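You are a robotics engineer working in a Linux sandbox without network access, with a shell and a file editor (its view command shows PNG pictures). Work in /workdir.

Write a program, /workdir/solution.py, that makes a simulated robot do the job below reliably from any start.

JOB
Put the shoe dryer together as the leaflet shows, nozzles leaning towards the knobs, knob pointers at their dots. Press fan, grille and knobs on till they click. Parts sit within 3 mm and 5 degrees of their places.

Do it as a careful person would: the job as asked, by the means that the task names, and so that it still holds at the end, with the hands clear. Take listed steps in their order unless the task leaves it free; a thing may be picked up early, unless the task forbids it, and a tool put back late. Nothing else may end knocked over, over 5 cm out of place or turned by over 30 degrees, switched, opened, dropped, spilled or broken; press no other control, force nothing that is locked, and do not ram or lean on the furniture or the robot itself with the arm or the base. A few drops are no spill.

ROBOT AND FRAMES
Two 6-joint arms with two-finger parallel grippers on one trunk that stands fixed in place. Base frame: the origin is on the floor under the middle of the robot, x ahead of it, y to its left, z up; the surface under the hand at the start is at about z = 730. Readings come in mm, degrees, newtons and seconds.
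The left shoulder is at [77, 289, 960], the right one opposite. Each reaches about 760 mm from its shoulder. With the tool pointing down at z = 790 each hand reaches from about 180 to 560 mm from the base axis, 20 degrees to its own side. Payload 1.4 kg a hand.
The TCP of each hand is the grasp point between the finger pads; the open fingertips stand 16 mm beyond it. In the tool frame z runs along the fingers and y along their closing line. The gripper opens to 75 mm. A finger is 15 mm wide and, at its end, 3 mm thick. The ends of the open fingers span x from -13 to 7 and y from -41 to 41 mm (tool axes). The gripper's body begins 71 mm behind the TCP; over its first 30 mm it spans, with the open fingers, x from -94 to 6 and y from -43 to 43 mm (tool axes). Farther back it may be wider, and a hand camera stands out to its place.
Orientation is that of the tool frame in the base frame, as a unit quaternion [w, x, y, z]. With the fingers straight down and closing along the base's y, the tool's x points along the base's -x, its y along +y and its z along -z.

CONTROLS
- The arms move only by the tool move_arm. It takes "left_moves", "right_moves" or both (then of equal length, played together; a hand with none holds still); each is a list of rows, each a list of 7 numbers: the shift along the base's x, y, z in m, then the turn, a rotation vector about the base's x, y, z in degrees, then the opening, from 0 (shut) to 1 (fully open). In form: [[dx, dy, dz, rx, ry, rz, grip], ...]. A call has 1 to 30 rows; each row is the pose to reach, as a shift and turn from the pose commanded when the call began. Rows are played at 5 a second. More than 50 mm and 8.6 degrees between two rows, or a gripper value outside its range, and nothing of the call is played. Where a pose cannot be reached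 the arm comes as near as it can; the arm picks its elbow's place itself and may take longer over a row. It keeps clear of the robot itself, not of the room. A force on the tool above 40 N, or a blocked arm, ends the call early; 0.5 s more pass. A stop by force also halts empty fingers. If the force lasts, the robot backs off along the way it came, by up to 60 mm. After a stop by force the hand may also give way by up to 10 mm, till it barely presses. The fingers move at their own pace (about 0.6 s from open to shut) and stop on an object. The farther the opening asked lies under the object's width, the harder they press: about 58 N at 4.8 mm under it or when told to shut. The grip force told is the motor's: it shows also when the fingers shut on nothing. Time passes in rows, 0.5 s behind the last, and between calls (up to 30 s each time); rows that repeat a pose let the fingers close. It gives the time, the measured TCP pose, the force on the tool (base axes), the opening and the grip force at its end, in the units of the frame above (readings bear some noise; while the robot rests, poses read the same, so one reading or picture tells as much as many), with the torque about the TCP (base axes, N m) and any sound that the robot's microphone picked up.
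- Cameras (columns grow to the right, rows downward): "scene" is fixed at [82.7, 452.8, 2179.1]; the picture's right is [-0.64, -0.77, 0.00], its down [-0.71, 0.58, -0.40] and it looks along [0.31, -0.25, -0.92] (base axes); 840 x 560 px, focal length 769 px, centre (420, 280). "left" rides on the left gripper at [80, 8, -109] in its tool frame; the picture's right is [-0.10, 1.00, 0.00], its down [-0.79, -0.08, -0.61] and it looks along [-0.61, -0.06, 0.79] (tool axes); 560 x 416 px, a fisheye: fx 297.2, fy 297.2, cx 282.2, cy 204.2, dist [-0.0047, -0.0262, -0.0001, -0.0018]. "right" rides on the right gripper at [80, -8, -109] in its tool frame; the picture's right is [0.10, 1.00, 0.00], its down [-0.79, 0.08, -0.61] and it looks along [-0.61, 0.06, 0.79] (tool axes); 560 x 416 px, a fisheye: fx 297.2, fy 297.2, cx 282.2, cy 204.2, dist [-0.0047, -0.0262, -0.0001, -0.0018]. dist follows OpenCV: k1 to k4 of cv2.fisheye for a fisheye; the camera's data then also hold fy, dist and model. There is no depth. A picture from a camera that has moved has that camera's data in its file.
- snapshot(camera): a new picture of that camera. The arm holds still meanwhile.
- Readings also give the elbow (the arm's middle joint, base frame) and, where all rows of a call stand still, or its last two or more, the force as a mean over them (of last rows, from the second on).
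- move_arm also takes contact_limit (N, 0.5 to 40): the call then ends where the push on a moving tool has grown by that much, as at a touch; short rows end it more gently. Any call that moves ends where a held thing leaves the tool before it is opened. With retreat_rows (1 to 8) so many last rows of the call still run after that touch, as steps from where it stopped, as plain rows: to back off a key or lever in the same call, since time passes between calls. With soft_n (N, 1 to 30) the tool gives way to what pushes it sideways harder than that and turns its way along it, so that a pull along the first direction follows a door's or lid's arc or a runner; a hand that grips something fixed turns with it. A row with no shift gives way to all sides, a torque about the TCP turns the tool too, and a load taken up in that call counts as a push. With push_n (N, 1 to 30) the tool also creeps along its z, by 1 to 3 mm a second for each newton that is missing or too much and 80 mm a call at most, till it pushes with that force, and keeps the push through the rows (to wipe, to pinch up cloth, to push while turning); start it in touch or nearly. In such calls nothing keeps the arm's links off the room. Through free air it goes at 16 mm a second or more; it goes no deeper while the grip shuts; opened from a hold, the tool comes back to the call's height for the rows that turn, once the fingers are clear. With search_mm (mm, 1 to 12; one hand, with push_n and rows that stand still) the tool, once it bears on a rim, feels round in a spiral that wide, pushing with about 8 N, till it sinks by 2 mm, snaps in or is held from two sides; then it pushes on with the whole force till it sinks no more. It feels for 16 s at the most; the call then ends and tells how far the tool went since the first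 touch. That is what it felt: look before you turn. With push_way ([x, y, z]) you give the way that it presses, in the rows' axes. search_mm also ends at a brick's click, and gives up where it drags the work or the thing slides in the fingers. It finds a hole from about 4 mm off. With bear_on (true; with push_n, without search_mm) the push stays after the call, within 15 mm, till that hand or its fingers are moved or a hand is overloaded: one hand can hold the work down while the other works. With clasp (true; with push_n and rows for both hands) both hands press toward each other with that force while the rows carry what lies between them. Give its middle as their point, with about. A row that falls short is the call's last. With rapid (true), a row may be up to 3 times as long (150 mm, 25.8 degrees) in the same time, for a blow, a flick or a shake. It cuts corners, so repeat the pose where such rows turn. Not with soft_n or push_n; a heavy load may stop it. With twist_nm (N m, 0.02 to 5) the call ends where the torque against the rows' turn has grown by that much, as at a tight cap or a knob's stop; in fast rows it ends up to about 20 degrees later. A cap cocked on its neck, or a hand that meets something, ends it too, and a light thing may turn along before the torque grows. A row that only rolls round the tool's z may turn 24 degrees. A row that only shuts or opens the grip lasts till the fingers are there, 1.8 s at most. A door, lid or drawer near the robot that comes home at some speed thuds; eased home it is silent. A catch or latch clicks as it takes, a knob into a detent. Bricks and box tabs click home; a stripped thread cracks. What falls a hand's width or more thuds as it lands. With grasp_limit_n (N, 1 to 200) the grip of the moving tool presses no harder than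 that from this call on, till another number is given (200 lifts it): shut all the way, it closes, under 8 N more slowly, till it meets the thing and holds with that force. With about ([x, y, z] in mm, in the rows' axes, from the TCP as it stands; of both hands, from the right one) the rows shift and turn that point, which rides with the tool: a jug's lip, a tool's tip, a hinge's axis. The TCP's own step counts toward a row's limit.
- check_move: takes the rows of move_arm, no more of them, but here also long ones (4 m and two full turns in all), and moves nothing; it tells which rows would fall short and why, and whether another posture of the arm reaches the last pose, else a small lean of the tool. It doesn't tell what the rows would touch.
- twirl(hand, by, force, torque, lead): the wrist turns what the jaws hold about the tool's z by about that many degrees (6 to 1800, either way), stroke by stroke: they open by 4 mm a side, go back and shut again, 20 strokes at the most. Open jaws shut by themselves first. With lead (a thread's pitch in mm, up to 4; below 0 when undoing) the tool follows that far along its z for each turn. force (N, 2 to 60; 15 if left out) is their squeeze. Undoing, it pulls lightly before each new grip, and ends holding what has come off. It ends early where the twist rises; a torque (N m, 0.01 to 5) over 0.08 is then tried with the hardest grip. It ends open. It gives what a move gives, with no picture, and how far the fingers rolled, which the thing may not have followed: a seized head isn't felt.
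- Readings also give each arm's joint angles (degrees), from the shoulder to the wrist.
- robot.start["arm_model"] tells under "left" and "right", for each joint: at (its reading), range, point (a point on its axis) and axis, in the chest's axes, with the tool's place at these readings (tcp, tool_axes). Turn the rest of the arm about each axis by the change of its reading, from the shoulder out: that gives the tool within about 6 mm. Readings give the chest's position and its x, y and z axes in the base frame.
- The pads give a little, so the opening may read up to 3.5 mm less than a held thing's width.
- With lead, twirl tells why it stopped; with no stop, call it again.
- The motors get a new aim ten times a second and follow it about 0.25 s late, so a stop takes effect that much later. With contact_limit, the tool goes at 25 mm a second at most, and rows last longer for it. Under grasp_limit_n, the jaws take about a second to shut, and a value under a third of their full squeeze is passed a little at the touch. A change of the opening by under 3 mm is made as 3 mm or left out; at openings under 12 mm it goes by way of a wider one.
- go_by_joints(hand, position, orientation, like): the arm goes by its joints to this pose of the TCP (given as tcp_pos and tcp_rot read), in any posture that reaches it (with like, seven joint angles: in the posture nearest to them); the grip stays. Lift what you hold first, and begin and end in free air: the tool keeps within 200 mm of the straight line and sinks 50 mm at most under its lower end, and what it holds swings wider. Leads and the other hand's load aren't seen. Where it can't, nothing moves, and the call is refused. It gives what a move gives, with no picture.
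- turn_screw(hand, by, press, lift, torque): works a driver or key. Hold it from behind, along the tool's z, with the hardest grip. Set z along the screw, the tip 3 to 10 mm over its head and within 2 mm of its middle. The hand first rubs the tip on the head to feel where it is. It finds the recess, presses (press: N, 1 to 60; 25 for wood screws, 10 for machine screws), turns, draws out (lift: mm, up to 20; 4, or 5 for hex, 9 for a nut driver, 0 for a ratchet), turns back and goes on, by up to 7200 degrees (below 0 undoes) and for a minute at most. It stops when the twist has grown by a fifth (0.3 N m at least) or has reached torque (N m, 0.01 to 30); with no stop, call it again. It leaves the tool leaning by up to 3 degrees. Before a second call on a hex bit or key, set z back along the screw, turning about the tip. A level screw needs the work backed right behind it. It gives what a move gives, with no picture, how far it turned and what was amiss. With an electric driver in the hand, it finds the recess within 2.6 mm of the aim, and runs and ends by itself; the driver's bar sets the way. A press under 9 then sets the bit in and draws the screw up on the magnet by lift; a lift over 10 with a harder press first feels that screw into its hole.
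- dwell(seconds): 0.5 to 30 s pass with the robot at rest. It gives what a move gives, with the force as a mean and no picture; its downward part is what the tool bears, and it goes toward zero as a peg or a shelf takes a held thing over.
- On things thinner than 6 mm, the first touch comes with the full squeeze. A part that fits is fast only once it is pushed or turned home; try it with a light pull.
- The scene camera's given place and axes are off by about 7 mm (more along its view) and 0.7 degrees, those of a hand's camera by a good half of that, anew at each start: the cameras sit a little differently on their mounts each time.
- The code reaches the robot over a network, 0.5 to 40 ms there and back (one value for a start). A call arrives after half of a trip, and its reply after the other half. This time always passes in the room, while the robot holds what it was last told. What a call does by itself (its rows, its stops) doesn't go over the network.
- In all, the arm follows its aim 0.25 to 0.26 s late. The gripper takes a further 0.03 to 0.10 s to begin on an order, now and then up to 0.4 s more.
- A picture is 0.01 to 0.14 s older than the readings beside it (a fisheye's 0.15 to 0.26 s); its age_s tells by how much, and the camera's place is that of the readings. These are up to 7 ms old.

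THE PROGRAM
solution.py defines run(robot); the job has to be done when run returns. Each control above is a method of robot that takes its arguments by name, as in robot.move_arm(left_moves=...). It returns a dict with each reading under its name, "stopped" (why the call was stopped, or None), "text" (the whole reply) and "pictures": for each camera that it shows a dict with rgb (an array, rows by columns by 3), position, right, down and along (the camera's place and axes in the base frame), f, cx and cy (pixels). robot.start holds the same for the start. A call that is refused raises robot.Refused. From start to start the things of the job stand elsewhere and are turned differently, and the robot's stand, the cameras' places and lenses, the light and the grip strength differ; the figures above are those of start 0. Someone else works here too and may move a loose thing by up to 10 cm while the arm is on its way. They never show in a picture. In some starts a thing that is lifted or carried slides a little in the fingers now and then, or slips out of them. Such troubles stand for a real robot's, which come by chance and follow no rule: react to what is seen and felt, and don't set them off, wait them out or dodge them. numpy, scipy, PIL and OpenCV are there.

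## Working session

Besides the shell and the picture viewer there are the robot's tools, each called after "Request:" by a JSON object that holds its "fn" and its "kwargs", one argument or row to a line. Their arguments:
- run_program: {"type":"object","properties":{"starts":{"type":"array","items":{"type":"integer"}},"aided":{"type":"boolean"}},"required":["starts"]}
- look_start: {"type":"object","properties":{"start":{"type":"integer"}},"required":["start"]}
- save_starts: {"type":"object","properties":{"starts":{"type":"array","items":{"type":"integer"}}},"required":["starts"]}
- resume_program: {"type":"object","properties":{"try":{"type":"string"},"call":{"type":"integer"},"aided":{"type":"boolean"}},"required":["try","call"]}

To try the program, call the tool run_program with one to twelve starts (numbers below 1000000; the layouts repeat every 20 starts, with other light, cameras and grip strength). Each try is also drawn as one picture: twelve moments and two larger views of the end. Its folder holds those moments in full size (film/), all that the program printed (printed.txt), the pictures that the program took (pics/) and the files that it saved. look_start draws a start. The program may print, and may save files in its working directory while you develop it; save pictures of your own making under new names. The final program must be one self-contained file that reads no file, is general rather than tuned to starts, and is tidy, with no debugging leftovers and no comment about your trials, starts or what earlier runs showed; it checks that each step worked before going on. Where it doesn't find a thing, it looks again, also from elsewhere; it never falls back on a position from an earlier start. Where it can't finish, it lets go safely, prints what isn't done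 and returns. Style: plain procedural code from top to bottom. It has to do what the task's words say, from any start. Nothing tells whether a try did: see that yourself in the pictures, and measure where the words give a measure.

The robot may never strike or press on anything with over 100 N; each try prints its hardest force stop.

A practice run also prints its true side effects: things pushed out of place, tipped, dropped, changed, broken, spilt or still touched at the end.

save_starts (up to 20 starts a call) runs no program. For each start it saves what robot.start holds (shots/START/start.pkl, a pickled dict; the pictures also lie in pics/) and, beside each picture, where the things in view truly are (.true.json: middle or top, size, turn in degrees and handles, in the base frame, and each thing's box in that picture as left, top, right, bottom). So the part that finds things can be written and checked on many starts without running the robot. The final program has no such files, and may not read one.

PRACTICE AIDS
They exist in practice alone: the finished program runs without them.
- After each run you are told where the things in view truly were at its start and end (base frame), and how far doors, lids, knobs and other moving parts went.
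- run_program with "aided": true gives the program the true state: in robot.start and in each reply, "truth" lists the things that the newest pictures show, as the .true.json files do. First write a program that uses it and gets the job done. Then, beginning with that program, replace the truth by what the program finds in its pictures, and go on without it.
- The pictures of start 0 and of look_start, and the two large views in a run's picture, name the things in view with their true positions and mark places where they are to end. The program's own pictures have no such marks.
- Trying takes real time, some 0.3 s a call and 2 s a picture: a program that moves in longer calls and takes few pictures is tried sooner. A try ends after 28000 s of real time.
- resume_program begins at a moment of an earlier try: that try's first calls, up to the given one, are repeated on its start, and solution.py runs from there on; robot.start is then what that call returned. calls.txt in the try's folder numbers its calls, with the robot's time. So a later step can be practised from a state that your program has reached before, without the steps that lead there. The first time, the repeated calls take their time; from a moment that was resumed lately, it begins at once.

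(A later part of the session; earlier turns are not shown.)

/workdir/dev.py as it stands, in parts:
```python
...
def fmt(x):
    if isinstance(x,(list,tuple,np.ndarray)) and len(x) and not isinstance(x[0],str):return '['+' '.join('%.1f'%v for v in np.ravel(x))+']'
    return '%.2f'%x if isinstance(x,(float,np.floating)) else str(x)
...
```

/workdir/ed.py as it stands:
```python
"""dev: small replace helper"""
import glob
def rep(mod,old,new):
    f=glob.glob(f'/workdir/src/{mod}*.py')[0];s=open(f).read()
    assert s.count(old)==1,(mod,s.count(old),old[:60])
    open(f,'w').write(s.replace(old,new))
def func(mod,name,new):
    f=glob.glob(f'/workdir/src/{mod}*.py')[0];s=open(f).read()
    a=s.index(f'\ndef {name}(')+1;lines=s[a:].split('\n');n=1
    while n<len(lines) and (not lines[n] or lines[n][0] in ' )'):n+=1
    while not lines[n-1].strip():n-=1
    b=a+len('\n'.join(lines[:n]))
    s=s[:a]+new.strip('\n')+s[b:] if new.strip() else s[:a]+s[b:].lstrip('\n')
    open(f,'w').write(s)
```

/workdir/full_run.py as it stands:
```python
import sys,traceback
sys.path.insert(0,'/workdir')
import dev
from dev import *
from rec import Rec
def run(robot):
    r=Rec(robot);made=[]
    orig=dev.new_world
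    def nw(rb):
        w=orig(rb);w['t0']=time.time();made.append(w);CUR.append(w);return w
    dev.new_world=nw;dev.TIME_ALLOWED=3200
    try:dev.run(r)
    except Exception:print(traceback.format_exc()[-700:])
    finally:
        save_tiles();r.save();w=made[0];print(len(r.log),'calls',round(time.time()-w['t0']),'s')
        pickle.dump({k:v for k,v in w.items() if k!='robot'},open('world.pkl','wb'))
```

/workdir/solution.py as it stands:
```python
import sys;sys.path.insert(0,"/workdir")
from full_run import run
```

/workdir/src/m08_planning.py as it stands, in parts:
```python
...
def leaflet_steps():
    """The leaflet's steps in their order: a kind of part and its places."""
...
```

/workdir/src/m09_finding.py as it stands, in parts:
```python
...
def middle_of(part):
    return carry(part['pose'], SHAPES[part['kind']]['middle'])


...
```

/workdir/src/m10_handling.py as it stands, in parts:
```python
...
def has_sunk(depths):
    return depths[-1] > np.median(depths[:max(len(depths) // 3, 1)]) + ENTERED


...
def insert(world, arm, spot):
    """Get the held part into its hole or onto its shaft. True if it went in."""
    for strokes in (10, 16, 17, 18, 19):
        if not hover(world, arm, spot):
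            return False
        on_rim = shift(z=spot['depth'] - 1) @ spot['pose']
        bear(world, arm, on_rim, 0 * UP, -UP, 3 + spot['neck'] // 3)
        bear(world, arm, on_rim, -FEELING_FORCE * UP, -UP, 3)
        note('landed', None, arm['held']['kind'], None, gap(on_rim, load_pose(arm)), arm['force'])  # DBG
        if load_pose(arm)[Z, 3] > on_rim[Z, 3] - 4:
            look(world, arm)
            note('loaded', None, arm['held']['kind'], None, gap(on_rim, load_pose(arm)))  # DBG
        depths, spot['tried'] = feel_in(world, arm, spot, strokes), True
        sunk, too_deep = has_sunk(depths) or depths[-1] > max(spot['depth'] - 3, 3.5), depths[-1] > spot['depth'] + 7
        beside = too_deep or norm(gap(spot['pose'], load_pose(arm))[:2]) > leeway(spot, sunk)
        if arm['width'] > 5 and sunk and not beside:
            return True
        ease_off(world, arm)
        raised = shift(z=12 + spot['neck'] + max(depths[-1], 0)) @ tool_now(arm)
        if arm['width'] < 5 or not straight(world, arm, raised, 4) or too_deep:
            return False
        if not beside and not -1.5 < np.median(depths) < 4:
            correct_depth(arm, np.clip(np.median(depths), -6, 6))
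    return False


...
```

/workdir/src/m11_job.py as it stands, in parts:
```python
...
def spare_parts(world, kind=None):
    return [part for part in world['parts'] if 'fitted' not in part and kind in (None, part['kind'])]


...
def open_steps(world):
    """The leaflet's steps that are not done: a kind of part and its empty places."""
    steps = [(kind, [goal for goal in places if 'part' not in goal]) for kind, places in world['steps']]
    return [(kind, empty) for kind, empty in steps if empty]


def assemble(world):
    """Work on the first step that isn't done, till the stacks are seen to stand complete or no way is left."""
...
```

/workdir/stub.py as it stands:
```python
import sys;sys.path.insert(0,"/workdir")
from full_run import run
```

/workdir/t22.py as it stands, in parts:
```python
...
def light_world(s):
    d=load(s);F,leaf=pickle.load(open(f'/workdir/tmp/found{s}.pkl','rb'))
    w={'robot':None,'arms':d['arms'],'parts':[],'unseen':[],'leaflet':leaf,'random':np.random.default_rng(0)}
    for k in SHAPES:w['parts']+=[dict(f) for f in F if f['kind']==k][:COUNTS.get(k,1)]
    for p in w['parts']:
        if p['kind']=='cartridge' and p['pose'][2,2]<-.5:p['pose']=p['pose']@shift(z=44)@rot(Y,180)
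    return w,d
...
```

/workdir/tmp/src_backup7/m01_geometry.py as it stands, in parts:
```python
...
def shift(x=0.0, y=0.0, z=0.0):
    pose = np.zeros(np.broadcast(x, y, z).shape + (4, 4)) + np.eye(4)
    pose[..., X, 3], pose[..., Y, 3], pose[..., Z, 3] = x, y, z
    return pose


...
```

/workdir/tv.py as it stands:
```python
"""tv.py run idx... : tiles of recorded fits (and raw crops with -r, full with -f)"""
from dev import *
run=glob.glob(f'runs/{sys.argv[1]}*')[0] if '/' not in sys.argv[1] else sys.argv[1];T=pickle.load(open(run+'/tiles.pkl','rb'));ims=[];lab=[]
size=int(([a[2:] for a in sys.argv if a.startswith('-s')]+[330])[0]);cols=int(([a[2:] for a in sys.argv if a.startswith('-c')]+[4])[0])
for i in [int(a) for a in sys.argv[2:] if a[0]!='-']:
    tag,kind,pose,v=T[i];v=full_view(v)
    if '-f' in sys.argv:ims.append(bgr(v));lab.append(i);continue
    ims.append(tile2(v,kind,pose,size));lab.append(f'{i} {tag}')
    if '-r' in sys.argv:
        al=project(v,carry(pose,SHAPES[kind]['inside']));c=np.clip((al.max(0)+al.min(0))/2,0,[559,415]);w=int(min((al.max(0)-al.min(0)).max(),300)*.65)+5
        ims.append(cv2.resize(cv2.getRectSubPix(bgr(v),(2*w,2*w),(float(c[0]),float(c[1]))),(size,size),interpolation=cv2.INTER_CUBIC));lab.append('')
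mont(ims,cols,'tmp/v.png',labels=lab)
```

```bash
cd /workdir; cat > t73.py <<'EOF'
"""dry run, nozzles in detail"""
import os
from dev import *
import dev
from t22 import light_world
for s in map(int,sys.argv[1:]):
    w,d=light_world(s);w['time']=0;w['steps']=leaflet_steps();w['t0']=t=time.time();out=[]
    for a in w['arms']:a['held']=None
    for kind,places in w['steps'][:-1]:
        for g,p in zip(places,spare_parts(w,kind)):
            p['pose']=g['pose'];p['fitted']=True;g['part']=p
    def co(world,m):
        if 'step' in m:return sl(world,m)
        p=m['part'];T=GRASPS['nozzle'];k=np.argmin([np.abs(g-m['last grasp']).max() for g in T['poses']])
        out.append(f"\n  {m['arm']['name'][0]} from {fmt(middle_of(p))} up{fmt(p['pose'][Z,:3])} c{m['cost']:.1f} n{len(m['chain'])} skew{m['skew']:.0f} slant{m['slant']:.0f} w{m['width']:.0f} yy{abs(m['grasp'][Y,Y]):.0f} -> {fmt(m['to']['pose'][:3,3])} "+(f"LAST awk {T['awkward'][k]:.1f} cost {T['cost'][k]:.1f}" if m['last'] else f"up{fmt(m['to']['rest'][Z,:3])} d{m['to']['depth']}"))
        p['pose']=m['to']['rest']
        if m['last']:p['fitted']=True;m['goal']['part']=p
        else:p['detours']=p.get('detours',0)+1
    def sl(world,m):
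        p=m['part'];out.append(f"\n  SLIDE:{m['arm']['name'][0]}{fmt(m['step'][:2])}");p['pose']=shift(*m['step'])@p['pose'];p['slides']=p.get('slides',0)+1
    dev.slide=sl;dev.carry_out=co;dev.find_again=lambda *a:None;dev.look_for_missing=lambda *a:None
    dev.note=lambda tag,v,k,p,*r:out.append(tag.upper()) if tag in('early','NO PLAN') else None
    dev.check_stack=lambda *a:None;assemble(w);left=[k for k,_ in open_steps(w)]
    print(s,d['origin'][:2],' '.join(out),'LEFT' if left else '',round(time.time()-t),flush=True)
EOF
export OMP_NUM_THREADS=1 OPENBLAS_NUM_THREADS=1; (timeout 500 python3 t73.py 1 11 > tmp/dryA.txt 2>&1 &) ; timeout 500 python3 t73.py 10 0 > tmp/dryB.txt 2>&1; sleep 15; cat tmp/dryA.txt tmp/dryB.txt
```

```text
1 [449.  41.] 
  r from [142.5 -210.9 -21.5] up[-0.0 0.0 1.0] c4.4 n1 skew0 slant65 w20 yy0 -> [49.0 98.0 127.0] LAST awk 2.0 cost 1.2 
  r from [-54.3 -212.7 -39.5] up[0.9 0.0 0.4] c6.5 n3 skew0 slant70 w35 yy1 -> [-63.8 -247.2 -49.1] up[0.9 0.0 0.4] d0 
  r from [-89.9 -285.5 -39.8] up[0.9 0.0 0.4] c4.8 n2 skew0 slant13 w41 yy1 -> [-6.0 -340.0 -56.0] up[-0.0 0.0 1.0] d18 
  r from [43.9 -368.6 -10.5] up[-0.0 0.0 1.0] c6.7 n3 skew0 slant26 w40 yy1 -> [-59.9 -310.2 -49.1] up[0.9 0.0 0.4] d0 
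  r from [-90.0 -345.5 -39.8] up[0.9 0.0 0.4] c5.2 n2 skew0 slant13 w41 yy1 -> [-6.0 -215.0 -56.0] up[-0.0 0.0 1.0] d18 
  r from [-14.0 -340.3 -9.4] up[-0.0 0.0 1.0] c1.7 n1 skew0 slant36 w40 yy1 -> [49.0 -98.0 127.0] LAST awk 0.3 cost 0.4 
  r from [176.4 -281.4 -21.7] up[-0.0 -0.0 1.0] c5.2 n2 skew21 slant10 w36 yy1 -> [-6.0 -340.0 -56.0] up[-0.0 0.0 1.0] d18 
  r from [-14.0 -215.3 -9.4] up[-0.0 0.0 1.0] c2.2 n1 skew0 slant51 w40 yy1 -> [-49.0 98.0 67.0] LAST awk 0.6 cost 0.5 
  r from [-14.0 -340.3 -9.4] up[-0.0 0.0 1.0] c1.6 n1 skew0 slant31 w40 yy1 -> [-49.0 -98.0 67.0] LAST awk 0.2 cost 0.4  90
10 [449.  41.] 
  r from [47.5 -380.0 -10.4] up[-0.0 0.0 1.0] c6.6 n2 skew0 slant1 w40 yy1 -> [-107.0 -275.9 -50.4] up[-0.0 1.0 0.0] d0 
  l from [-136.9 -226.2 -37.7] up[-0.0 1.0 0.0] c3.3 n1 skew0 slant55 w20 yy0 -> [49.0 98.0 127.0] LAST awk 1.8 cost 0.5 
  r from [-46.4 -263.1 -10.8] up[-0.0 -0.0 1.0] c6.1 n3 skew0 slant26 w40 yy1 -> [-45.8 -324.5 -49.1] up[0.9 0.0 0.4] d0 
  r from [-75.0 -360.5 -39.8] up[0.9 0.0 0.4] c4.8 n2 skew0 slant13 w41 yy1 -> [-6.0 -340.0 -56.0] up[-0.0 0.0 1.0] d18 
  r from [159.6 -170.8 -21.8] up[-0.0 -0.0 1.0] c1.8 n1 skew0 slant36 w40 yy1 -> [49.0 -98.0 127.0] LAST awk 0.3 cost 0.4 
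  r from [-14.0 -340.3 -9.4] up[-0.0 0.0 1.0] c2.1 n1 skew0 slant49 w40 yy1 -> [-49.0 98.0 67.0] LAST awk 0.6 cost 0.5 
  SLIDE:r[-105.0 0.0] 
  l from [-88.7 -171.0 -39.3] up[0.9 -0.0 0.4] c6.8 n3 skew0 slant90 w36 yy1 -> [-148.3 -77.2 -49.1] up[0.9 0.0 0.4] d0 
  r from [-164.8 -120.5 -39.8] up[0.9 0.0 0.4] c5.3 n2 skew0 slant11 w39 yy1 -> [-6.0 -340.0 -56.0] up[-0.0 0.0 1.0] d18 
  r from [-14.0 -340.3 -9.4] up[-0.0 0.0 1.0] c1.6 n1 skew0 slant31 w40 yy1 -> [-49.0 -98.0 67.0] LAST awk 0.2 cost 0.4  123
0 [499.  -9.] 
  r from [207.4 -231.2 -49.2] up[0.0 -1.0 0.1] c5.9 n3 skew0 slant130 w27 yy0 -> [-163.0 -15.4 -37.4] up[0.0 -1.0 0.0] d0 
  r from [-38.7 -368.8 -11.1] up[-0.0 0.0 1.0] c6.1 n2 skew0 slant1 w41 yy1 -> [-45.5 -222.6 -46.8] up[0.0 1.0 0.0] d0 
  l from [-94.9 -199.9 -37.7] up[0.0 1.0 0.0] c3.4 n1 skew0 slant55 w20 yy0 -> [49.0 98.0 127.0] LAST awk 1.8 cost 0.5 
  r from [-43.0 -266.4 -10.8] up[-0.0 -0.0 1.0] c1.8 n1 skew0 slant39 w40 yy1 -> [49.0 -98.0 127.0] LAST awk 0.4 cost 0.5 
  l from [-158.2 31.6 -37.1] up[0.0 -1.0 0.0] c3.9 n2 skew0 slant55 w20 yy0 -> [-6.0 345.0 -56.0] up[-0.0 -0.0 1.0] d18 
  l from [-14.0 344.7 -9.4] up[-0.0 -0.0 1.0] c1.6 n1 skew0 slant31 w40 yy1 -> [-49.0 98.0 67.0] LAST awk 0.2 cost 0.4 
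  r from [33.7 -340.5 -10.6] up[-0.0 0.0 1.0] c2.2 n1 skew0 slant26 w40 yy1 -> [-49.0 -98.0 67.0] LAST awk 0.2 cost 0.4  41
```

```bash
cd /workdir; cp -r src tmp/src_backup8; cmp stub.py solution.py && echo stub
```

```text
stub
```

Request:
{"fn": "run_program", "kwargs": {
  "starts": [77,80,65,72],
  "aided": true
}}

```text
start 77: the program ran to its end; ended at 1653 s after 899 calls; force stops 0; side effects: none; picture: runs/030_start77/film.png
truly, at the start (base frame, mm): long duct middle [570.0, 505.0, 748.0], turned -98.0 degrees; dryer nozzle middle [524.0, -174.0, 786.0], turned -90.0 degrees; long duct middle [300.0, 330.0, 792.0], turned -1.0 degrees; dryer nozzle middle [504.0, -238.0, 784.0], turned 90.0 degrees; long duct middle [599.0, 207.0, 781.0], turned -130.0 degrees; dryer nozzle middle [379.0, -186.0, 784.0], turned 32.0 degrees; long duct middle [421.0, 526.0, 744.0], turned 171.0 degrees; dryer nozzle middle [437.0, -339.0, 785.0], turned -129.0 degrees; short duct middle [616.0, 78.0, 769.0], turned -144.0 degrees; charcoal cartridge middle [332.0, 473.0, 736.0], turned 91.0 degrees; short duct middle [315.0, 147.0, 780.0], turned 152.0 degrees; charcoal cartridge middle [613.0, 299.0, 752.0], turned -177.0 degrees; dust filter middle [299.0, -285.0, 748.0], turned 147.0 degrees; heat knob middle [256.0, 125.0, 750.0], turned -63.0 degrees; timer knob middle [282.0, -38.0, 750.0], turned -125.0 degrees; fan wheel middle [588.0, -52.0, 750.0], turned 59.0 degrees
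truly, at the end (base frame, mm): long duct middle [498.0, -57.0, 832.0], turned -90.0 degrees; dryer nozzle middle [483.0, -57.0, 969.0], turned -90.0 degrees; long duct middle [400.0, 139.0, 832.0], turned 90.0 degrees; dryer nozzle middle [484.0, 140.0, 969.0], turned -89.0 degrees; long duct middle [498.0, 139.0, 832.0], turned -90.0 degrees; dryer nozzle middle [386.0, -58.0, 909.0], turned -90.0 degrees; long duct middle [400.0, -57.0, 832.0], turned 90.0 degrees; dryer nozzle middle [387.0, 139.0, 909.0], turned -90.0 degrees; short duct middle [498.0, 140.0, 905.0], turned -89.0 degrees; charcoal cartridge middle [466.0, 99.0, 793.0], turned -91.0 degrees; short duct middle [497.0, -58.0, 905.0], turned 90.0 degrees; charcoal cartridge middle [466.0, -17.0, 793.0], turned 90.0 degrees; dust filter middle [469.0, 40.0, 796.0], turned -141.0 degrees; heat knob middle [392.0, 73.0, 808.0], turned -91.0 degrees; timer knob middle [392.0, 9.0, 808.0], turned -90.0 degrees; fan grille middle [470.0, 41.0, 808.0], turned -50.0 degrees
The shoe dryer is put together.
900 calls 1228 s

start 80: the program ran to its end; ended at 1993 s after 1067 calls; force stops 0; side effects: none; picture: runs/030_start80/film.png
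truly, at the start (base frame, mm): long duct middle [598.0, 379.0, 792.0], turned 178.0 degrees; dryer nozzle middle [701.0, -236.0, 749.0], turned -166.0 degrees; long duct middle [715.0, 108.0, 749.0], turned -178.0 degrees; dryer nozzle middle [533.0, -356.0, 784.0], turned -2.0 degrees; long duct middle [703.0, 57.0, 744.0], turned 63.0 degrees; dryer nozzle middle [451.0, -279.0, 784.0], turned -48.0 degrees; long duct middle [455.0, 334.0, 792.0], turned 98.0 degrees; dryer nozzle middle [466.0, -380.0, 784.0], turned 73.0 degrees; short duct middle [407.0, 231.0, 780.0], turned -44.0 degrees; charcoal cartridge middle [528.0, 337.0, 763.0], turned 179.0 degrees; short duct middle [311.0, 204.0, 780.0], turned -8.0 degrees; charcoal cartridge middle [633.0, 200.0, 752.0], turned -10.0 degrees; dust filter middle [353.0, -364.0, 748.0], turned 118.0 degrees; heat knob middle [340.0, 93.0, 750.0], turned -178.0 degrees; timer knob middle [332.0, -90.0, 750.0], turned 112.0 degrees; fan wheel middle [338.0, -236.0, 753.0], turned 59.0 degrees
truly, at the end (base frame, mm): long duct middle [450.0, 89.0, 832.0], turned 90.0 degrees; dryer nozzle middle [436.0, 89.0, 909.0], turned -90.0 degrees; long duct middle [548.0, -107.0, 832.0], turned -90.0 degrees; dryer nozzle middle [436.0, -107.0, 909.0], turned -90.0 degrees; long duct middle [450.0, -107.0, 832.0], turned 90.0 degrees; dryer nozzle middle [534.0, -108.0, 969.0], turned -91.0 degrees; long duct middle [548.0, 89.0, 832.0], turned 90.0 degrees; dryer nozzle middle [535.0, 88.0, 969.0], turned -89.0 degrees; short duct middle [549.0, 89.0, 905.0], turned -89.0 degrees; charcoal cartridge middle [516.0, 49.0, 793.0], turned 90.0 degrees; short duct middle [547.0, -108.0, 905.0], turned -91.0 degrees;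 charcoal cartridge middle [516.0, -67.0, 793.0], turned -90.0 degrees; dust filter middle [519.0, -9.0, 796.0], turned 56.0 degrees; heat knob middle [442.0, 23.0, 808.0], turned -91.0 degrees; timer knob middle [442.0, -41.0, 808.0], turned -90.0 degrees; fan grille middle [520.0, -9.0, 808.0], turned 29.0 degrees
The shoe dryer is put together.
1068 calls 1520 s

start 65: the program ran to its end; ended at 1355 s after 777 calls; force stops 0; side effects: none; picture: runs/030_start65/film.png
truly, at the start (base frame, mm): long duct middle [463.0, 429.0, 792.0], turned 0.0 degrees; dryer nozzle middle [523.0, -104.0, 784.0], turned 86.0 degrees; long duct middle [313.0, 227.0, 792.0], turned -56.0 degrees; dryer nozzle middle [617.0, -242.0, 741.0], turned 105.0 degrees; long duct middle [559.0, 149.0, 781.0], turned 81.0 degrees; dryer nozzle middle [409.0, -228.0, 784.0], turned 172.0 degrees; long duct middle [331.0, 526.0, 748.0], turned -116.0 degrees; dryer nozzle middle [379.0, -299.0, 786.0], turned -90.0 degrees; short duct middle [348.0, 295.0, 780.0], turned -167.0 degrees; charcoal cartridge middle [215.0, 415.0, 763.0], turned 162.0 degrees; short duct middle [541.0, 301.0, 769.0], turned -6.0 degrees; charcoal cartridge middle [438.0, 209.0, 763.0], turned -155.0 degrees; dust filter middle [273.0, -325.0, 748.0], turned 172.0 degrees; heat knob middle [283.0, 83.0, 750.0], turned 160.0 degrees; timer knob middle [217.0, -16.0, 750.0], turned -119.0 degrees; fan wheel middle [214.0, -196.0, 753.0], turned 21.0 degrees
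truly, at the end (base frame, mm): long duct middle [448.0, 139.0, 832.0], turned -90.0 degrees; dryer nozzle middle [435.0, 139.0, 969.0], turned -90.0 degrees; long duct middle [350.0, 139.0, 832.0], turned -90.0 degrees; dryer nozzle middle [337.0, 139.0, 909.0], turned -90.0 degrees; long duct middle [350.0, -57.0, 832.0], turned 90.0 degrees; dryer nozzle middle [337.0, -57.0, 909.0], turned -90.0 degrees; long duct middle [448.0, -57.0, 832.0], turned -90.0 degrees; dryer nozzle middle [434.0, -58.0, 969.0], turned -90.0 degrees; short duct middle [447.0, -57.0, 905.0], turned -90.0 degrees; charcoal cartridge middle [416.0, 99.0, 793.0], turned 90.0 degrees; short duct middle [448.0, 139.0, 905.0], turned -90.0 degrees; charcoal cartridge middle [416.0, -17.0, 793.0], turned -90.0 degrees; dust filter middle [419.0, 41.0, 796.0], turned 20.0 degrees; heat knob middle [342.0, 73.0, 808.0], turned -89.0 degrees; timer knob middle [342.0, 9.0, 808.0], turned -90.0 degrees; fan grille middle [420.0, 41.0, 808.0], turned 4.0 degrees
The shoe dryer is put together.
778 calls 1004 s

start 72: the program ran to its end; ended at 2191 s after 1205 calls; force stops 0; side effects: none; picture: runs/030_start72/film.png
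truly, at the start (base frame, mm): long duct middle [559.0, 275.0, 782.0], turned 75.0 degrees; dryer nozzle middle [723.0, -249.0, 773.0], turned 86.0 degrees; long duct middle [594.0, 203.0, 769.0], turned 147.0 degrees; dryer nozzle middle [795.0, -378.0, 754.0], turned -124.0 degrees; long duct middle [720.0, -14.0, 781.0], turned -113.0 degrees; dryer nozzle middle [564.0, -248.0, 786.0], turned -1.0 degrees; long duct middle [494.0, 424.0, 748.0], turned -126.0 degrees; dryer nozzle middle [527.0, -356.0, 784.0], turned 29.0 degrees; short duct middle [735.0, 39.0, 744.0], turned -103.0 degrees; charcoal cartridge middle [494.0, 248.0, 763.0], turned -93.0 degrees; short duct middle [753.0, 167.0, 744.0], turned 47.0 degrees; charcoal cartridge middle [389.0, 208.0, 763.0], turned -70.0 degrees; dust filter middle [368.0, -427.0, 748.0], turned 43.0 degrees; heat knob middle [393.0, 29.0, 750.0], turned 83.0 degrees; timer knob middle [416.0, -143.0, 750.0], turned -2.0 degrees; fan wheel middle [410.0, -217.0, 753.0], turned 161.0 degrees
truly, at the end (base frame, mm): long duct middle [500.0, 39.0, 832.0], turned -90.0 degrees; dryer nozzle middle [584.0, -158.0, 969.0], turned -89.0 degrees; long duct middle [598.0, 39.0, 832.0], turned 90.0 degrees; dryer nozzle middle [586.0, 40.0, 969.0], turned -90.0 degrees; long duct middle [598.0, -157.0, 832.0], turned 90.0 degrees; dryer nozzle middle [486.0, -157.0, 909.0], turned -91.0 degrees; long duct middle [500.0, -157.0, 832.0], turned -90.0 degrees; dryer nozzle middle [487.0, 38.0, 909.0], turned -90.0 degrees; short duct middle [598.0, -158.0, 905.0], turned -89.0 degrees; charcoal cartridge middle [566.0, -117.0, 793.0], turned -91.0 degrees; short duct middle [599.0, 39.0, 905.0], turned 90.0 degrees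; charcoal cartridge middle [566.0, -1.0, 793.0], turned -90.0 degrees; dust filter middle [569.0, -59.0, 796.0], turned 98.0 degrees; heat knob middle [492.0, -27.0, 808.0], turned -90.0 degrees; timer knob middle [492.0, -91.0, 808.0], turned -91.0 degrees; fan grille middle [570.0, -59.0, 808.0], turned -152.0 degrees
The shoe dryer is put together.
1206 calls 1603 s
```

```bash
cd /workdir; for s in 77 80; do echo == $s; python3 sm.py 030_start$s | cut -c1-230; done
```

```text
== 77
== runs/030_start77
 closer#2(q0.36,e406,t36/15) closer#3(q0.27,e408,t36/15) found
gr l @250 [-131,196,-50] z1.0 sk0 sl5: load#16(q0.76,e3) s3
ca> l @290 [-116,432,-63] z-0.0 sk0 sl90: load#23(q0.09)
lo> l @475 [121,464,-52] z-0.0 sk0 sl125: load#51(q0.52,e4) closer#55(q0.58)
lo> l @603 [-28,484,-57] z0.0 sk0 sl120: load#72(q0.55,e3) slip#73
sh l @674 [168,37,-28] z1.0 sk0 sl40: load#83(q0.72,e3) s1
no l @766 [-117,-358,-39] z0.1 sk0 sl55: shut23/20,2N load#98(q0.16,e5) s1 seat#101(q0.40)
plain: fa du ca ca he ti lo lo lo lo sh no> no no no
== 80
== runs/030_start80
SLIDE long duct left [203.3 66.3 -56.3] [10.0 -17.3 0.0] [0.7 -0.2 -0.7] 108 closer#1(q0.60,e4) closer#2(q0.48,e5)
SLIDE long duct left [203.5 43.8 -50.7] [-10.0 17.3 0.0] [0.7 -0.2 -0.7] 128 check#3(q0.29,e5)
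lo> l @144 [199,47,-54] z0.0 sk32 sl135: check#6(q0.29) shut29/36,1N load#7(q0.40,e18,t92/83) slip#7 load#8(q0.24,e18,t89/80) load#9(q0.31,e19,t90/80) closer#11(q0.59,e3)
SLIDE long duct left [215.2 118.0 -49.9] [-40.0 0.0 0.0] [0.5 -0.4 -0.7] 183
gr l @271 [-185,288,-50] z1.0 sk0 sl30: s11 s17 s18 s5
ca l @398 [29,346,-37] z1.0 sk0 sl25: check#36(q0.00)
ca l @416 [29,346,-37] z1.0 sk0 sl25: check#38(q0.00) load#39(q0.00) s4
ca l @452 [135,209,-48] z1.0 sk0 sl45: s11 s2
ti r @550 [-167,-81,-50] z1.0 sk0 sl10: slip#60 load#61(q0.66,e3)
lo> l @615 [175,123,-50] z0.0 sk30 sl120: load#72(q0.64,e3,t96/90) slip#72 load#73(q0.48,e4,t90/85)
lo l @687 [100,389,-8] z1.0 sk0 sl25: load#83(q0.54,e3) s3
sh r @793 [-187,213,-18] z1.0 sk0 sl35: load#97(q0.65,e3) s1
no> r @825 [207,-231,-49] z0.0 sk0 sl130: check#101(q0.70,e3) load#102(q0.36,e5)
no> l @856 [-157,-41,-39] z0.0 sk0 sl55: shut22/20,1N load#107(q0.28,e4) load#108(q0.51,e4) slip#108 load#109(q0.52,e4) s1
plain: fa du he lo lo lo sh no> no no no no
```

```bash
cd /workdir; for s in 65 72; do echo == $s; python3 sm.py 030_start$s | cut -c1-230; done; tail -n 12 runs/030_start72/notes.txt | cut -c1-200
```

```text
== 65
== runs/030_start65
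fa l @81 [-184,-237,-49] z1.0 sk0 sl0: load#1(q0.06) s1
gr l @145 [-175,140,-51] z1.0 sk0 sl10: MISSED
no> r @556 [119,-144,-11] z1.0 sk0 sl53: load#77(q0.39,e5) load#79(q0.38,e3)
no> r @593 [220,-283,-51] z0.3 sk0 sl95: check#82(q0.80,e4) load#83(q0.51,e3)
no l @654 [-133,-206,-39] z0.1 sk15 sl55: shut22/20,0N load#93(q0.29,e8,t90/80) load#94(q0.31,e8,t4/9) slip#95 s1
plain: du gr ca ca he ti lo lo> lo lo lo sh sh no> no no no
== 72
== runs/030_start72
lo> r @80 [172,45,-19] z1.0 sk28 sl80: load#1(q0.43,e4)
SLIDE short duct left [188.8 97.5 -55.3] [-12.2 68.9 0.0] [0.8 -0.2 -0.6] 113 check#5(q0.49,e3) closer#6(q0.10,e14) closer#7(q0.10,e13) found
SLIDE short duct left [206.3 224.9 -55.5] [-35.0 60.6 0.0] [0.8 -0.3 -0.5] 145 closer#9(q0.59,e4)
no> r @164 [168,-189,-22] z1.0 sk21 sl48: load#12(q0.43,e5) slip#12 closer#15(q0.04,e20,t94/87) closer#16(q-0.01,e21,t92/87) found
fa r @219 [-138,-157,-49] z1.0 sk0 sl30: s10
du r @260 [-180,-368,-54] z1.0 sk0 sl40: load#23(q0.70,e3) s5
gr r @300 [-164,183,-50] z1.0 sk0 sl30: s10
ca r @404 [-169,-43,-38] z1.0 sk0 sl25: load#44(q0.55,e4) slip#44 load#45(q0.61,e5) load#46(q0.61,e5) s5 load#47(q0.62,e4) load#48(q0.58,e5) s4
he r @452 [-156,88,-50] z1.0 sk0 sl0: s12
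lo> l @544 [44,261,-29] z0.2 sk0 sl105: load#67(q0.66,e3)
lo l @676 [12,334,-17] z0.6 sk0 sl35: load#86(q0.68,e4) slip#86 load#87(q0.70,e4) s5 load#89(q0.70,e4) s7
sh> l @834 [174,178,-55] z0.0 sk14 sl130: load#107(q0.55,e4)
no> r @894 [246,-319,-51] z-0.5 sk15 sl135: check#116(q0.80,e3) load#117(q0.62,e6)
no r @924 [-129,-362,-38] z0.1 sk0 sl58: shut22/20,1N load#123(q0.39,e4) load#124(q0.41,e6) s5 correct load#125(q0.45,e12) load#126(q0.37,e11) s5 correct load#127(q0.40,e3) load#128(q0.44,e3) s1
no r @992 [15,-183,-10] z1.0 sk15 sl41: slip#131 NOTPUT NOTPUT s1
no r @1075 [-121,13,-38] z0.1 sk15 sl61: load#144(q0.33,e5) load#145(q0.53,e4) load#146(q0.49,e4) s11 correct s1
plain: ca ca> ti lo lo lo> lo sh> sh sh no> no no
load nozzle [0.2 0.1 -0.1 -0.1 0.2 0.1] 0.51 0.60  True ERR[-0.6 0.4 -1.2] tilt 1/2 #158
landed nozzle [-2.0 -1.6 -1.2 -0.0 0.6 0.2] [3.6 1.9 4.1]
loaded nozzle [-1.8 -0.4 -0.9 -0.1 0.6 0.3]
  stroke 2 1.97 [-1.9 -2.3 0.2 0.4 0.3] [0.1 0.7 4.3] 0.60 [0.0 0.0]
  stroke 3 2.23 [-5.1 2.4 0.2 0.9 0.2] [1.0 -0.5 2.9] 0.56 [1.1 -0.0]
  stroke 4 8.22 [-2.9 -3.2 -0.4 1.8 0.1] [-2.9 -1.1 -1.4] 0.56 [2.3 0.1]
  stroke 5 19.08 [0.1 1.2 0.1 0.9 0.2] [0.6 0.4 3.4] 0.56 [2.3 0.1]
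seat nozzle [-0.1 -0.3 -0.5 -0.3 0.1 -0.0] 0.52 0.64 rivals [1.5 3.1 1.9 1.5] ERR[-0.1 -0.1 -0.2] tilt 0/0 #159
seat nozzle [0.0 -0.1 1.2 0.3 -0.3 -0.3] 0.44 0.59 rivals [3.1 1.8 0.9] ERR[-2.3 -1.2 1.4] tilt 0/0 #160
seat nozzle [-0.6 -1.2 0.1 -0.3 0.5 -0.0] 0.45 0.57 rivals [3.0 1.1 1.0 0.8 2.6] ERR[-0.3 0.0 0.5] tilt 1/0 #161
seat nozzle [-0.3 0.1 0.1 0.0 0.6 0.4] 0.49 0.62 rivals [3.4 4.3 2.8 3.8 3.4] ERR[-1.0 0.9 0.5] tilt 1/0 #162
seat nozzle [-0.7 -0.4 1.7 -0.2 0.6 -0.0] 0.49 0.60 rivals [0.9 4.9 2.8] ERR[-0.3 -0.2 2.0] tilt 1/0 #163
```

```bash
cd /workdir; grep -n "#3[5-9]$\|#40$\|#41$" runs/030_start80/notes.txt | cut -c1-220; python3 tv.py runs/030_start80 35 36 37 38 39 40 -f -s400 -c3
```

```text
151:seat grille [0.6 -0.7 -0.2 -1.0 -0.8 -0.0] 0.50 0.68 rivals [6.1] #35
154:check cartridge [0.0 0.0 0.0 0.0 0.0 0.0] 0.00 0.00 ERR[0.0 0.1 -0.4] tilt 0/0 #36
155:closer cartridge [-0.0 0.8 -0.2 1.4 0.1 -0.0] 0.90 3 ERR[-0.0 0.4 -0.6] tilt 2/0 #37
162:check cartridge [0.0 0.0 0.0 0.0 0.0 0.0] 0.00 0.00 ERR[-0.0 0.4 -0.6] tilt 2/0 #38
164:load cartridge [-0.0 -0.0 -0.0 -0.0 0.0 0.0] 0.00 0.00  True ERR[0.1 0.5 -1.7] tilt 2/1 #39
166:load cartridge [-1.7 -0.4 -0.5 0.0 -0.4 -0.0] 0.40 0.53  True ERR[-0.6 -1.9 -1.4] tilt 1/1 #40
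167:load cartridge [-0.4 -0.3 0.1 0.1 -0.3 -0.1] 0.45 0.62  True ERR[-0.7 -1.4 0.2] tilt 1/2 #41
```

View /workdir/tmp/v.png

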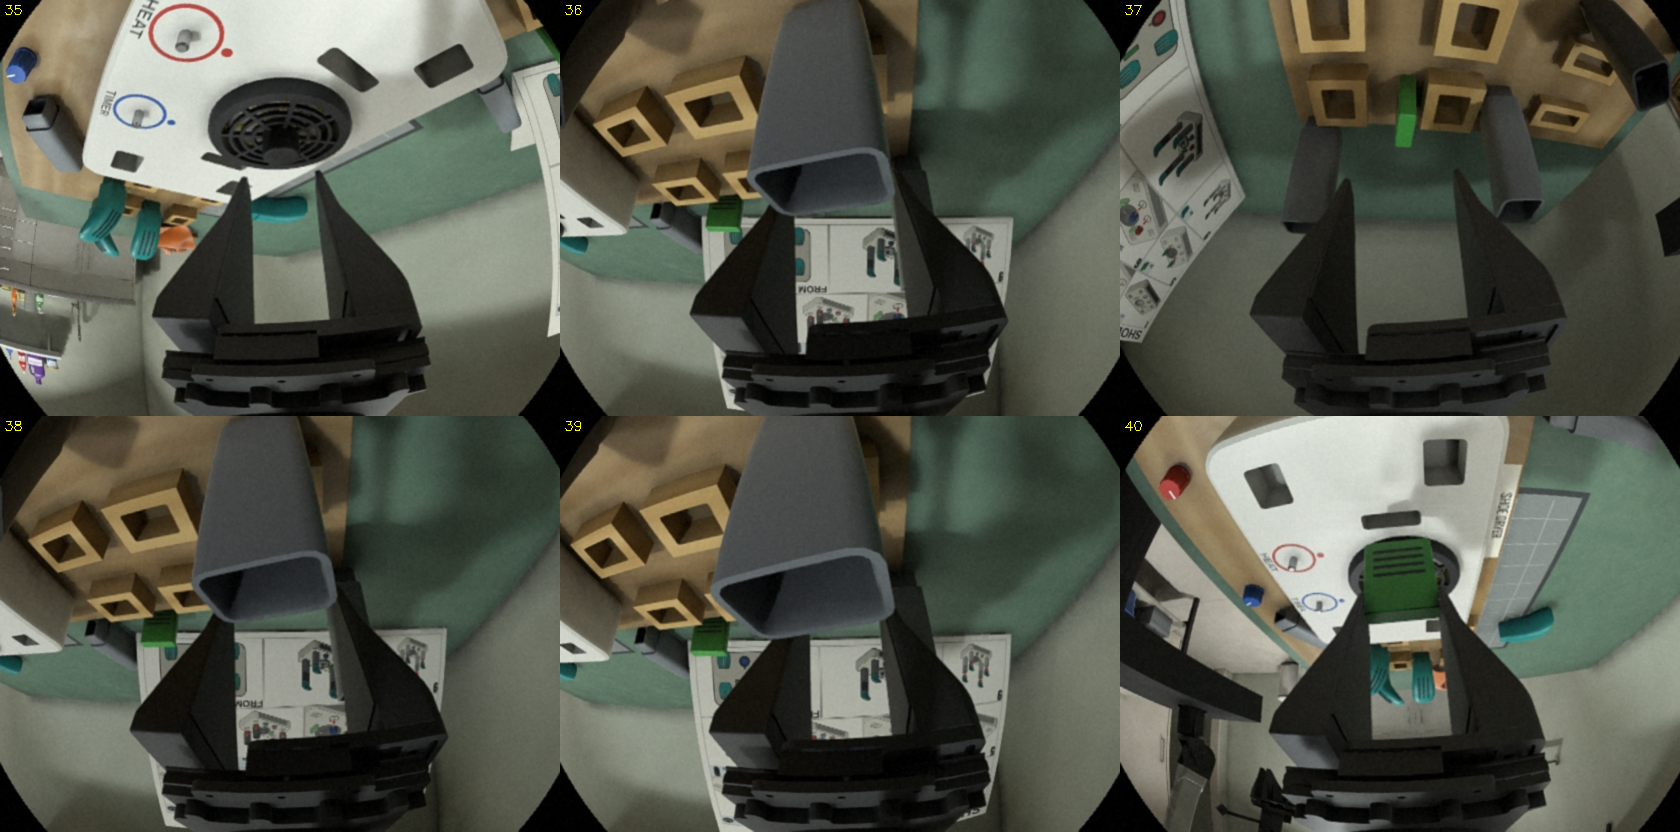

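```bash
cd /workdir; awk '/MOVE nozzle/{c++} c>=3 && c<=5' runs/030_start72/notes.txt | cut -c1-190 | head -120
```

```text
MOVE nozzle right [-129.2 -361.7 -38.0] 0.06 to [49.0 98.0 127.0] 1.00 skew 0.00 slant 58.30 1 924 1225.55
check nozzle [0.3 -0.4 -0.5 0.3 0.1 0.9] 0.44 0.59 ERR[-0.6 0.6 0.1] tilt 87/87 #121
shut nozzle 22.50 19.83 [-0.3 -0.5 -0.1] [0.1 -0.0 0.9]
load nozzle [2.0 -1.2 -0.4 1.3 0.1 1.8] 0.28 0.33  False ERR[-0.6 1.2 -0.1] tilt 87/87 #122
route 10 14.88 7.70 235.66 235.66 [-132.3 -331.3 -5.6] [26.9 92.8 235.7]
load nozzle [0.5 -0.2 -0.5 -0.5 -0.9 2.2] 0.31 0.39  True ERR[-3.3 -0.6 2.9] tilt 2/2 #123
load nozzle [0.0 0.1 0.2 0.7 0.5 -0.6] 0.32 0.41  True ERR[-2.1 -1.2 5.2] tilt 0/1 #124
landed nozzle [-3.4 -3.8 -11.7 -1.0 1.6 -0.3] [2.8 1.6 3.7]
  stroke 2 15.20 [-0.8 1.1 0.3 -0.2 0.0] [-0.9 -0.9 4.5] 0.60 [0.0 0.0]
  stroke 3 14.34 [-2.8 2.3 0.1 0.3 0.1] [-0.3 0.3 1.9] 0.65 [0.4 -0.3]
  stroke 4 15.22 [1.7 -3.4 -0.3 0.6 0.1] [-1.7 0.2 3.3] 0.57 [0.6 -0.2]
  stroke 5 14.57 [-3.7 0.0 -0.0 0.6 0.6] [-0.5 -0.7 3.1] 0.54 [0.9 0.3]
  stroke 6 14.89 [0.3 0.9 -0.3 0.7 -0.5] [-2.4 -1.3 3.1] 0.60 [1.4 0.2]
correct nozzle 6.00 -0.70
load nozzle [-1.2 1.7 1.4 -1.2 1.2 -1.0] 0.41 0.45  True ERR[-8.0 -3.6 8.5] tilt 1/1 #125
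load nozzle [-0.2 0.3 -0.1 0.5 0.2 -0.6] 0.32 0.37  True ERR[-7.6 -2.5 7.7] tilt 1/2 #126
landed nozzle [4.4 0.1 5.9 0.4 -1.0 -0.4] [-0.1 0.0 6.4]
loaded nozzle [5.2 0.6 8.1 0.6 -1.1 -0.3]
  stroke 2 -7.05 [6.9 -3.2 0.0 -0.7 -0.3] [-1.1 -0.1 5.0] 0.60 [0.0 0.0]
  stroke 3 -7.83 [-1.2 2.0 0.3 -0.1 -0.0] [-1.6 -2.0 4.7] 0.41 [-0.9 0.2]
  stroke 4 -7.20 [7.5 -0.4 -0.1 -0.5 -0.6] [-1.2 -1.1 5.3] 0.27 [-1.8 -0.1]
  stroke 5 -8.24 [-0.6 -0.7 0.2 -1.0 0.2] [3.8 1.8 6.3] 0.19 [-2.8 0.1]
  stroke 6 -7.27 [2.3 2.5 -0.1 -0.2 -1.2] [-2.9 -0.4 4.9] 0.24 [-3.1 -0.2]
correct nozzle -6.00 -0.72
load nozzle [0.7 -1.1 -0.4 0.4 -1.1 1.0] 0.32 0.40  True ERR[-2.0 -1.2 2.6] tilt 2/3 #127
load nozzle [-0.0 0.0 0.2 -0.2 0.0 -0.1] 0.35 0.44  True ERR[-2.5 -0.8 2.1] tilt 0/1 #128
landed nozzle [-2.5 -3.1 -14.4 -1.0 1.8 -0.3] [3.4 1.4 2.6]
  stroke 2 17.87 [0.6 0.4 0.5 -0.0 0.2] [-0.3 -0.8 6.5] 0.60 [0.0 0.0]
seat nozzle [-0.1 -0.2 0.3 -0.0 0.2 -0.3] 0.44 0.55 rivals [0.1 3.6 0.8 0.5] ERR[-2.1 -1.1 0.6] tilt 0/0 #129
plan nozzle 3.07 [inf 4.0 4.5]
MOVE nozzle right [15.3 -182.9 -9.6] 0.99 to [49.0 -98.0 127.0] 1.00 skew 15.00 slant 41.00 1 992 1325.15
check nozzle [-0.0 0.2 0.1 -0.2 0.0 -0.4] 0.55 0.70 ERR[-0.3 -0.9 0.8] tilt 6/5 #130
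shut nozzle 40.90 41.00 [2.2 1.7 -0.2] [0.5 -0.3 1.0]
load nozzle [-3.6 9.1 2.8 -5.9 -2.0 2.9] 0.56 0.59 SLIPPED True ERR[-0.8 -1.3 0.5] tilt 4/5 #131
NOT PUT nozzle 
load nozzle [-0.1 0.2 0.1 -0.7 -0.1 -0.3] 0.59 0.72  True ERR[-0.5 -1.2 0.5] tilt 4/5 #132
NOT PUT nozzle 
load nozzle [0.1 0.0 0.0 -0.2 0.1 -0.3] 0.62 0.74  True ERR[-0.4 -1.0 0.5] tilt 4/5 #133
route 11 1.97 1.80 60.00 61.52 [9.4 -191.7 38.7] [-27.7 -214.3 56.5]
load nozzle [-0.1 -0.1 0.1 -0.4 -0.2 -0.5] 0.63 0.76  True ERR[-0.8 -0.2 0.3] tilt 1/2 #134
load nozzle [0.3 -0.1 -0.1 0.2 0.2 0.0] 0.63 0.76  False ERR[-0.9 0.6 -1.0] tilt 0/1 #135
landed nozzle [-0.9 -0.8 -4.7 0.4 0.3 -0.2] [-1.3 0.2 0.8]
  stroke 2 18.26 [-1.6 -0.6 0.3 0.4 -0.2] [2.0 0.4 0.6] 0.60 [0.0 0.0]
closer nozzle [-0.6 -0.3 0.2 -0.1 0.1 0.3] 0.81 3 ERR[-0.6 -0.3 0.5] tilt 0/0 #136
base right [0.2 0.1 -0.0 -0.0 0.0 -0.1] 40 1
base right [-0.2 0.7 -0.0 0.0 0.0 0.2] 20 101
base right [0.0 -0.2 -0.0 -0.0 0.0 0.1] 26 1
base left [-0.3 -0.0 -0.0 0.0 -0.0 0.0] 17 101
seat short duct [-0.6 -1.2 0.5 -0.0 -0.5 1.4] 0.47 0.60 rivals [2.2 4.6 1.4 4.4 4.0] ERR[0.0 -0.2 0.5] tilt 0/0 #137
plan nozzle 6.88 [inf 4.0 5.3]
MOVE nozzle right [-24.8 -292.1 -11.0] 1.00 to [89.0 -340.0 -56.0] 1.00 skew 0.00 slant 58.30 2 1037 1385.40
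check nozzle [-0.1 0.5 -0.2 0.2 -0.5 -0.1] 0.45 0.55 ERR[-0.5 -0.2 0.5] tilt 1/0 #138
shut nozzle 21.90 19.83 [1.0 1.3 -0.1] [-0.1 -0.2 1.0]
load nozzle [-0.4 -2.7 -1.0 3.3 -0.8 -2.8] 0.38 0.46  True ERR[-1.3 -2.0 1.3] tilt 4/5 #139
route 11 6.43 3.48 100.00 71.75 [-24.9 -305.2 39.9] [63.3 -336.1 54.5]
load nozzle [-0.5 -0.3 1.7 0.9 -1.4 0.5] 0.40 0.50  True ERR[-0.6 -0.3 0.1] tilt 2/2 #140
load nozzle [0.4 -1.1 -1.0 3.7 -0.6 1.7] 0.38 0.47  True ERR[-0.8 0.2 -0.1] tilt 2/1 #141
landed nozzle [-1.4 0.8 -5.0 0.7 0.7 0.5] [0.8 -0.5 2.6]
  stroke 2 7.19 [-1.5 0.5 0.2 0.5 0.5] [-5.5 2.5 8.7] 0.60 [0.0 0.0]
  stroke 3 5.70 [-0.8 4.2 0.4 -0.1 0.4] [0.9 -1.0 0.5] 0.63 [0.1 -0.6]
  stroke 4 7.02 [-1.6 -0.4 0.1 1.1 -0.0] [-5.9 3.1 7.2] 0.74 [0.5 -1.2]
  stroke 5 6.42 [-1.9 1.0 0.4 0.0 0.7] [2.6 1.7 2.8] 0.93 [1.0 -1.3]
  stroke 6 20.10 [-1.5 1.7 0.8 1.8 -0.4] [-0.4 1.4 1.3] 1.13 [1.5 -1.7]
closer nozzle [0.4 0.5 0.7 -0.2 0.2 4.6] 0.78 3 ERR[-0.5 0.5 1.0] tilt 0/0 #142
plan nozzle 5.09 [4.0 4.0 5.3]
```

```bash
cd /workdir; cat > tmp/e69.py <<'EOF'
from ed import *
rep('m10',"""        sunk, too_deep = has_sunk(depths) or depths[-1] > max(spot['depth'] - 3, 3.5), depths[-1] > spot['depth'] + 7
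""","""        sunk = has_sunk(depths) or depths[-1] > np.clip(spot['depth'] - 3, 3.5, 11)
        too_deep = depths[-1] > spot['depth'] + 7
""")
EOF
PYTHONPATH=. python3 tmp/e69.py
```

```text
(no output)
```

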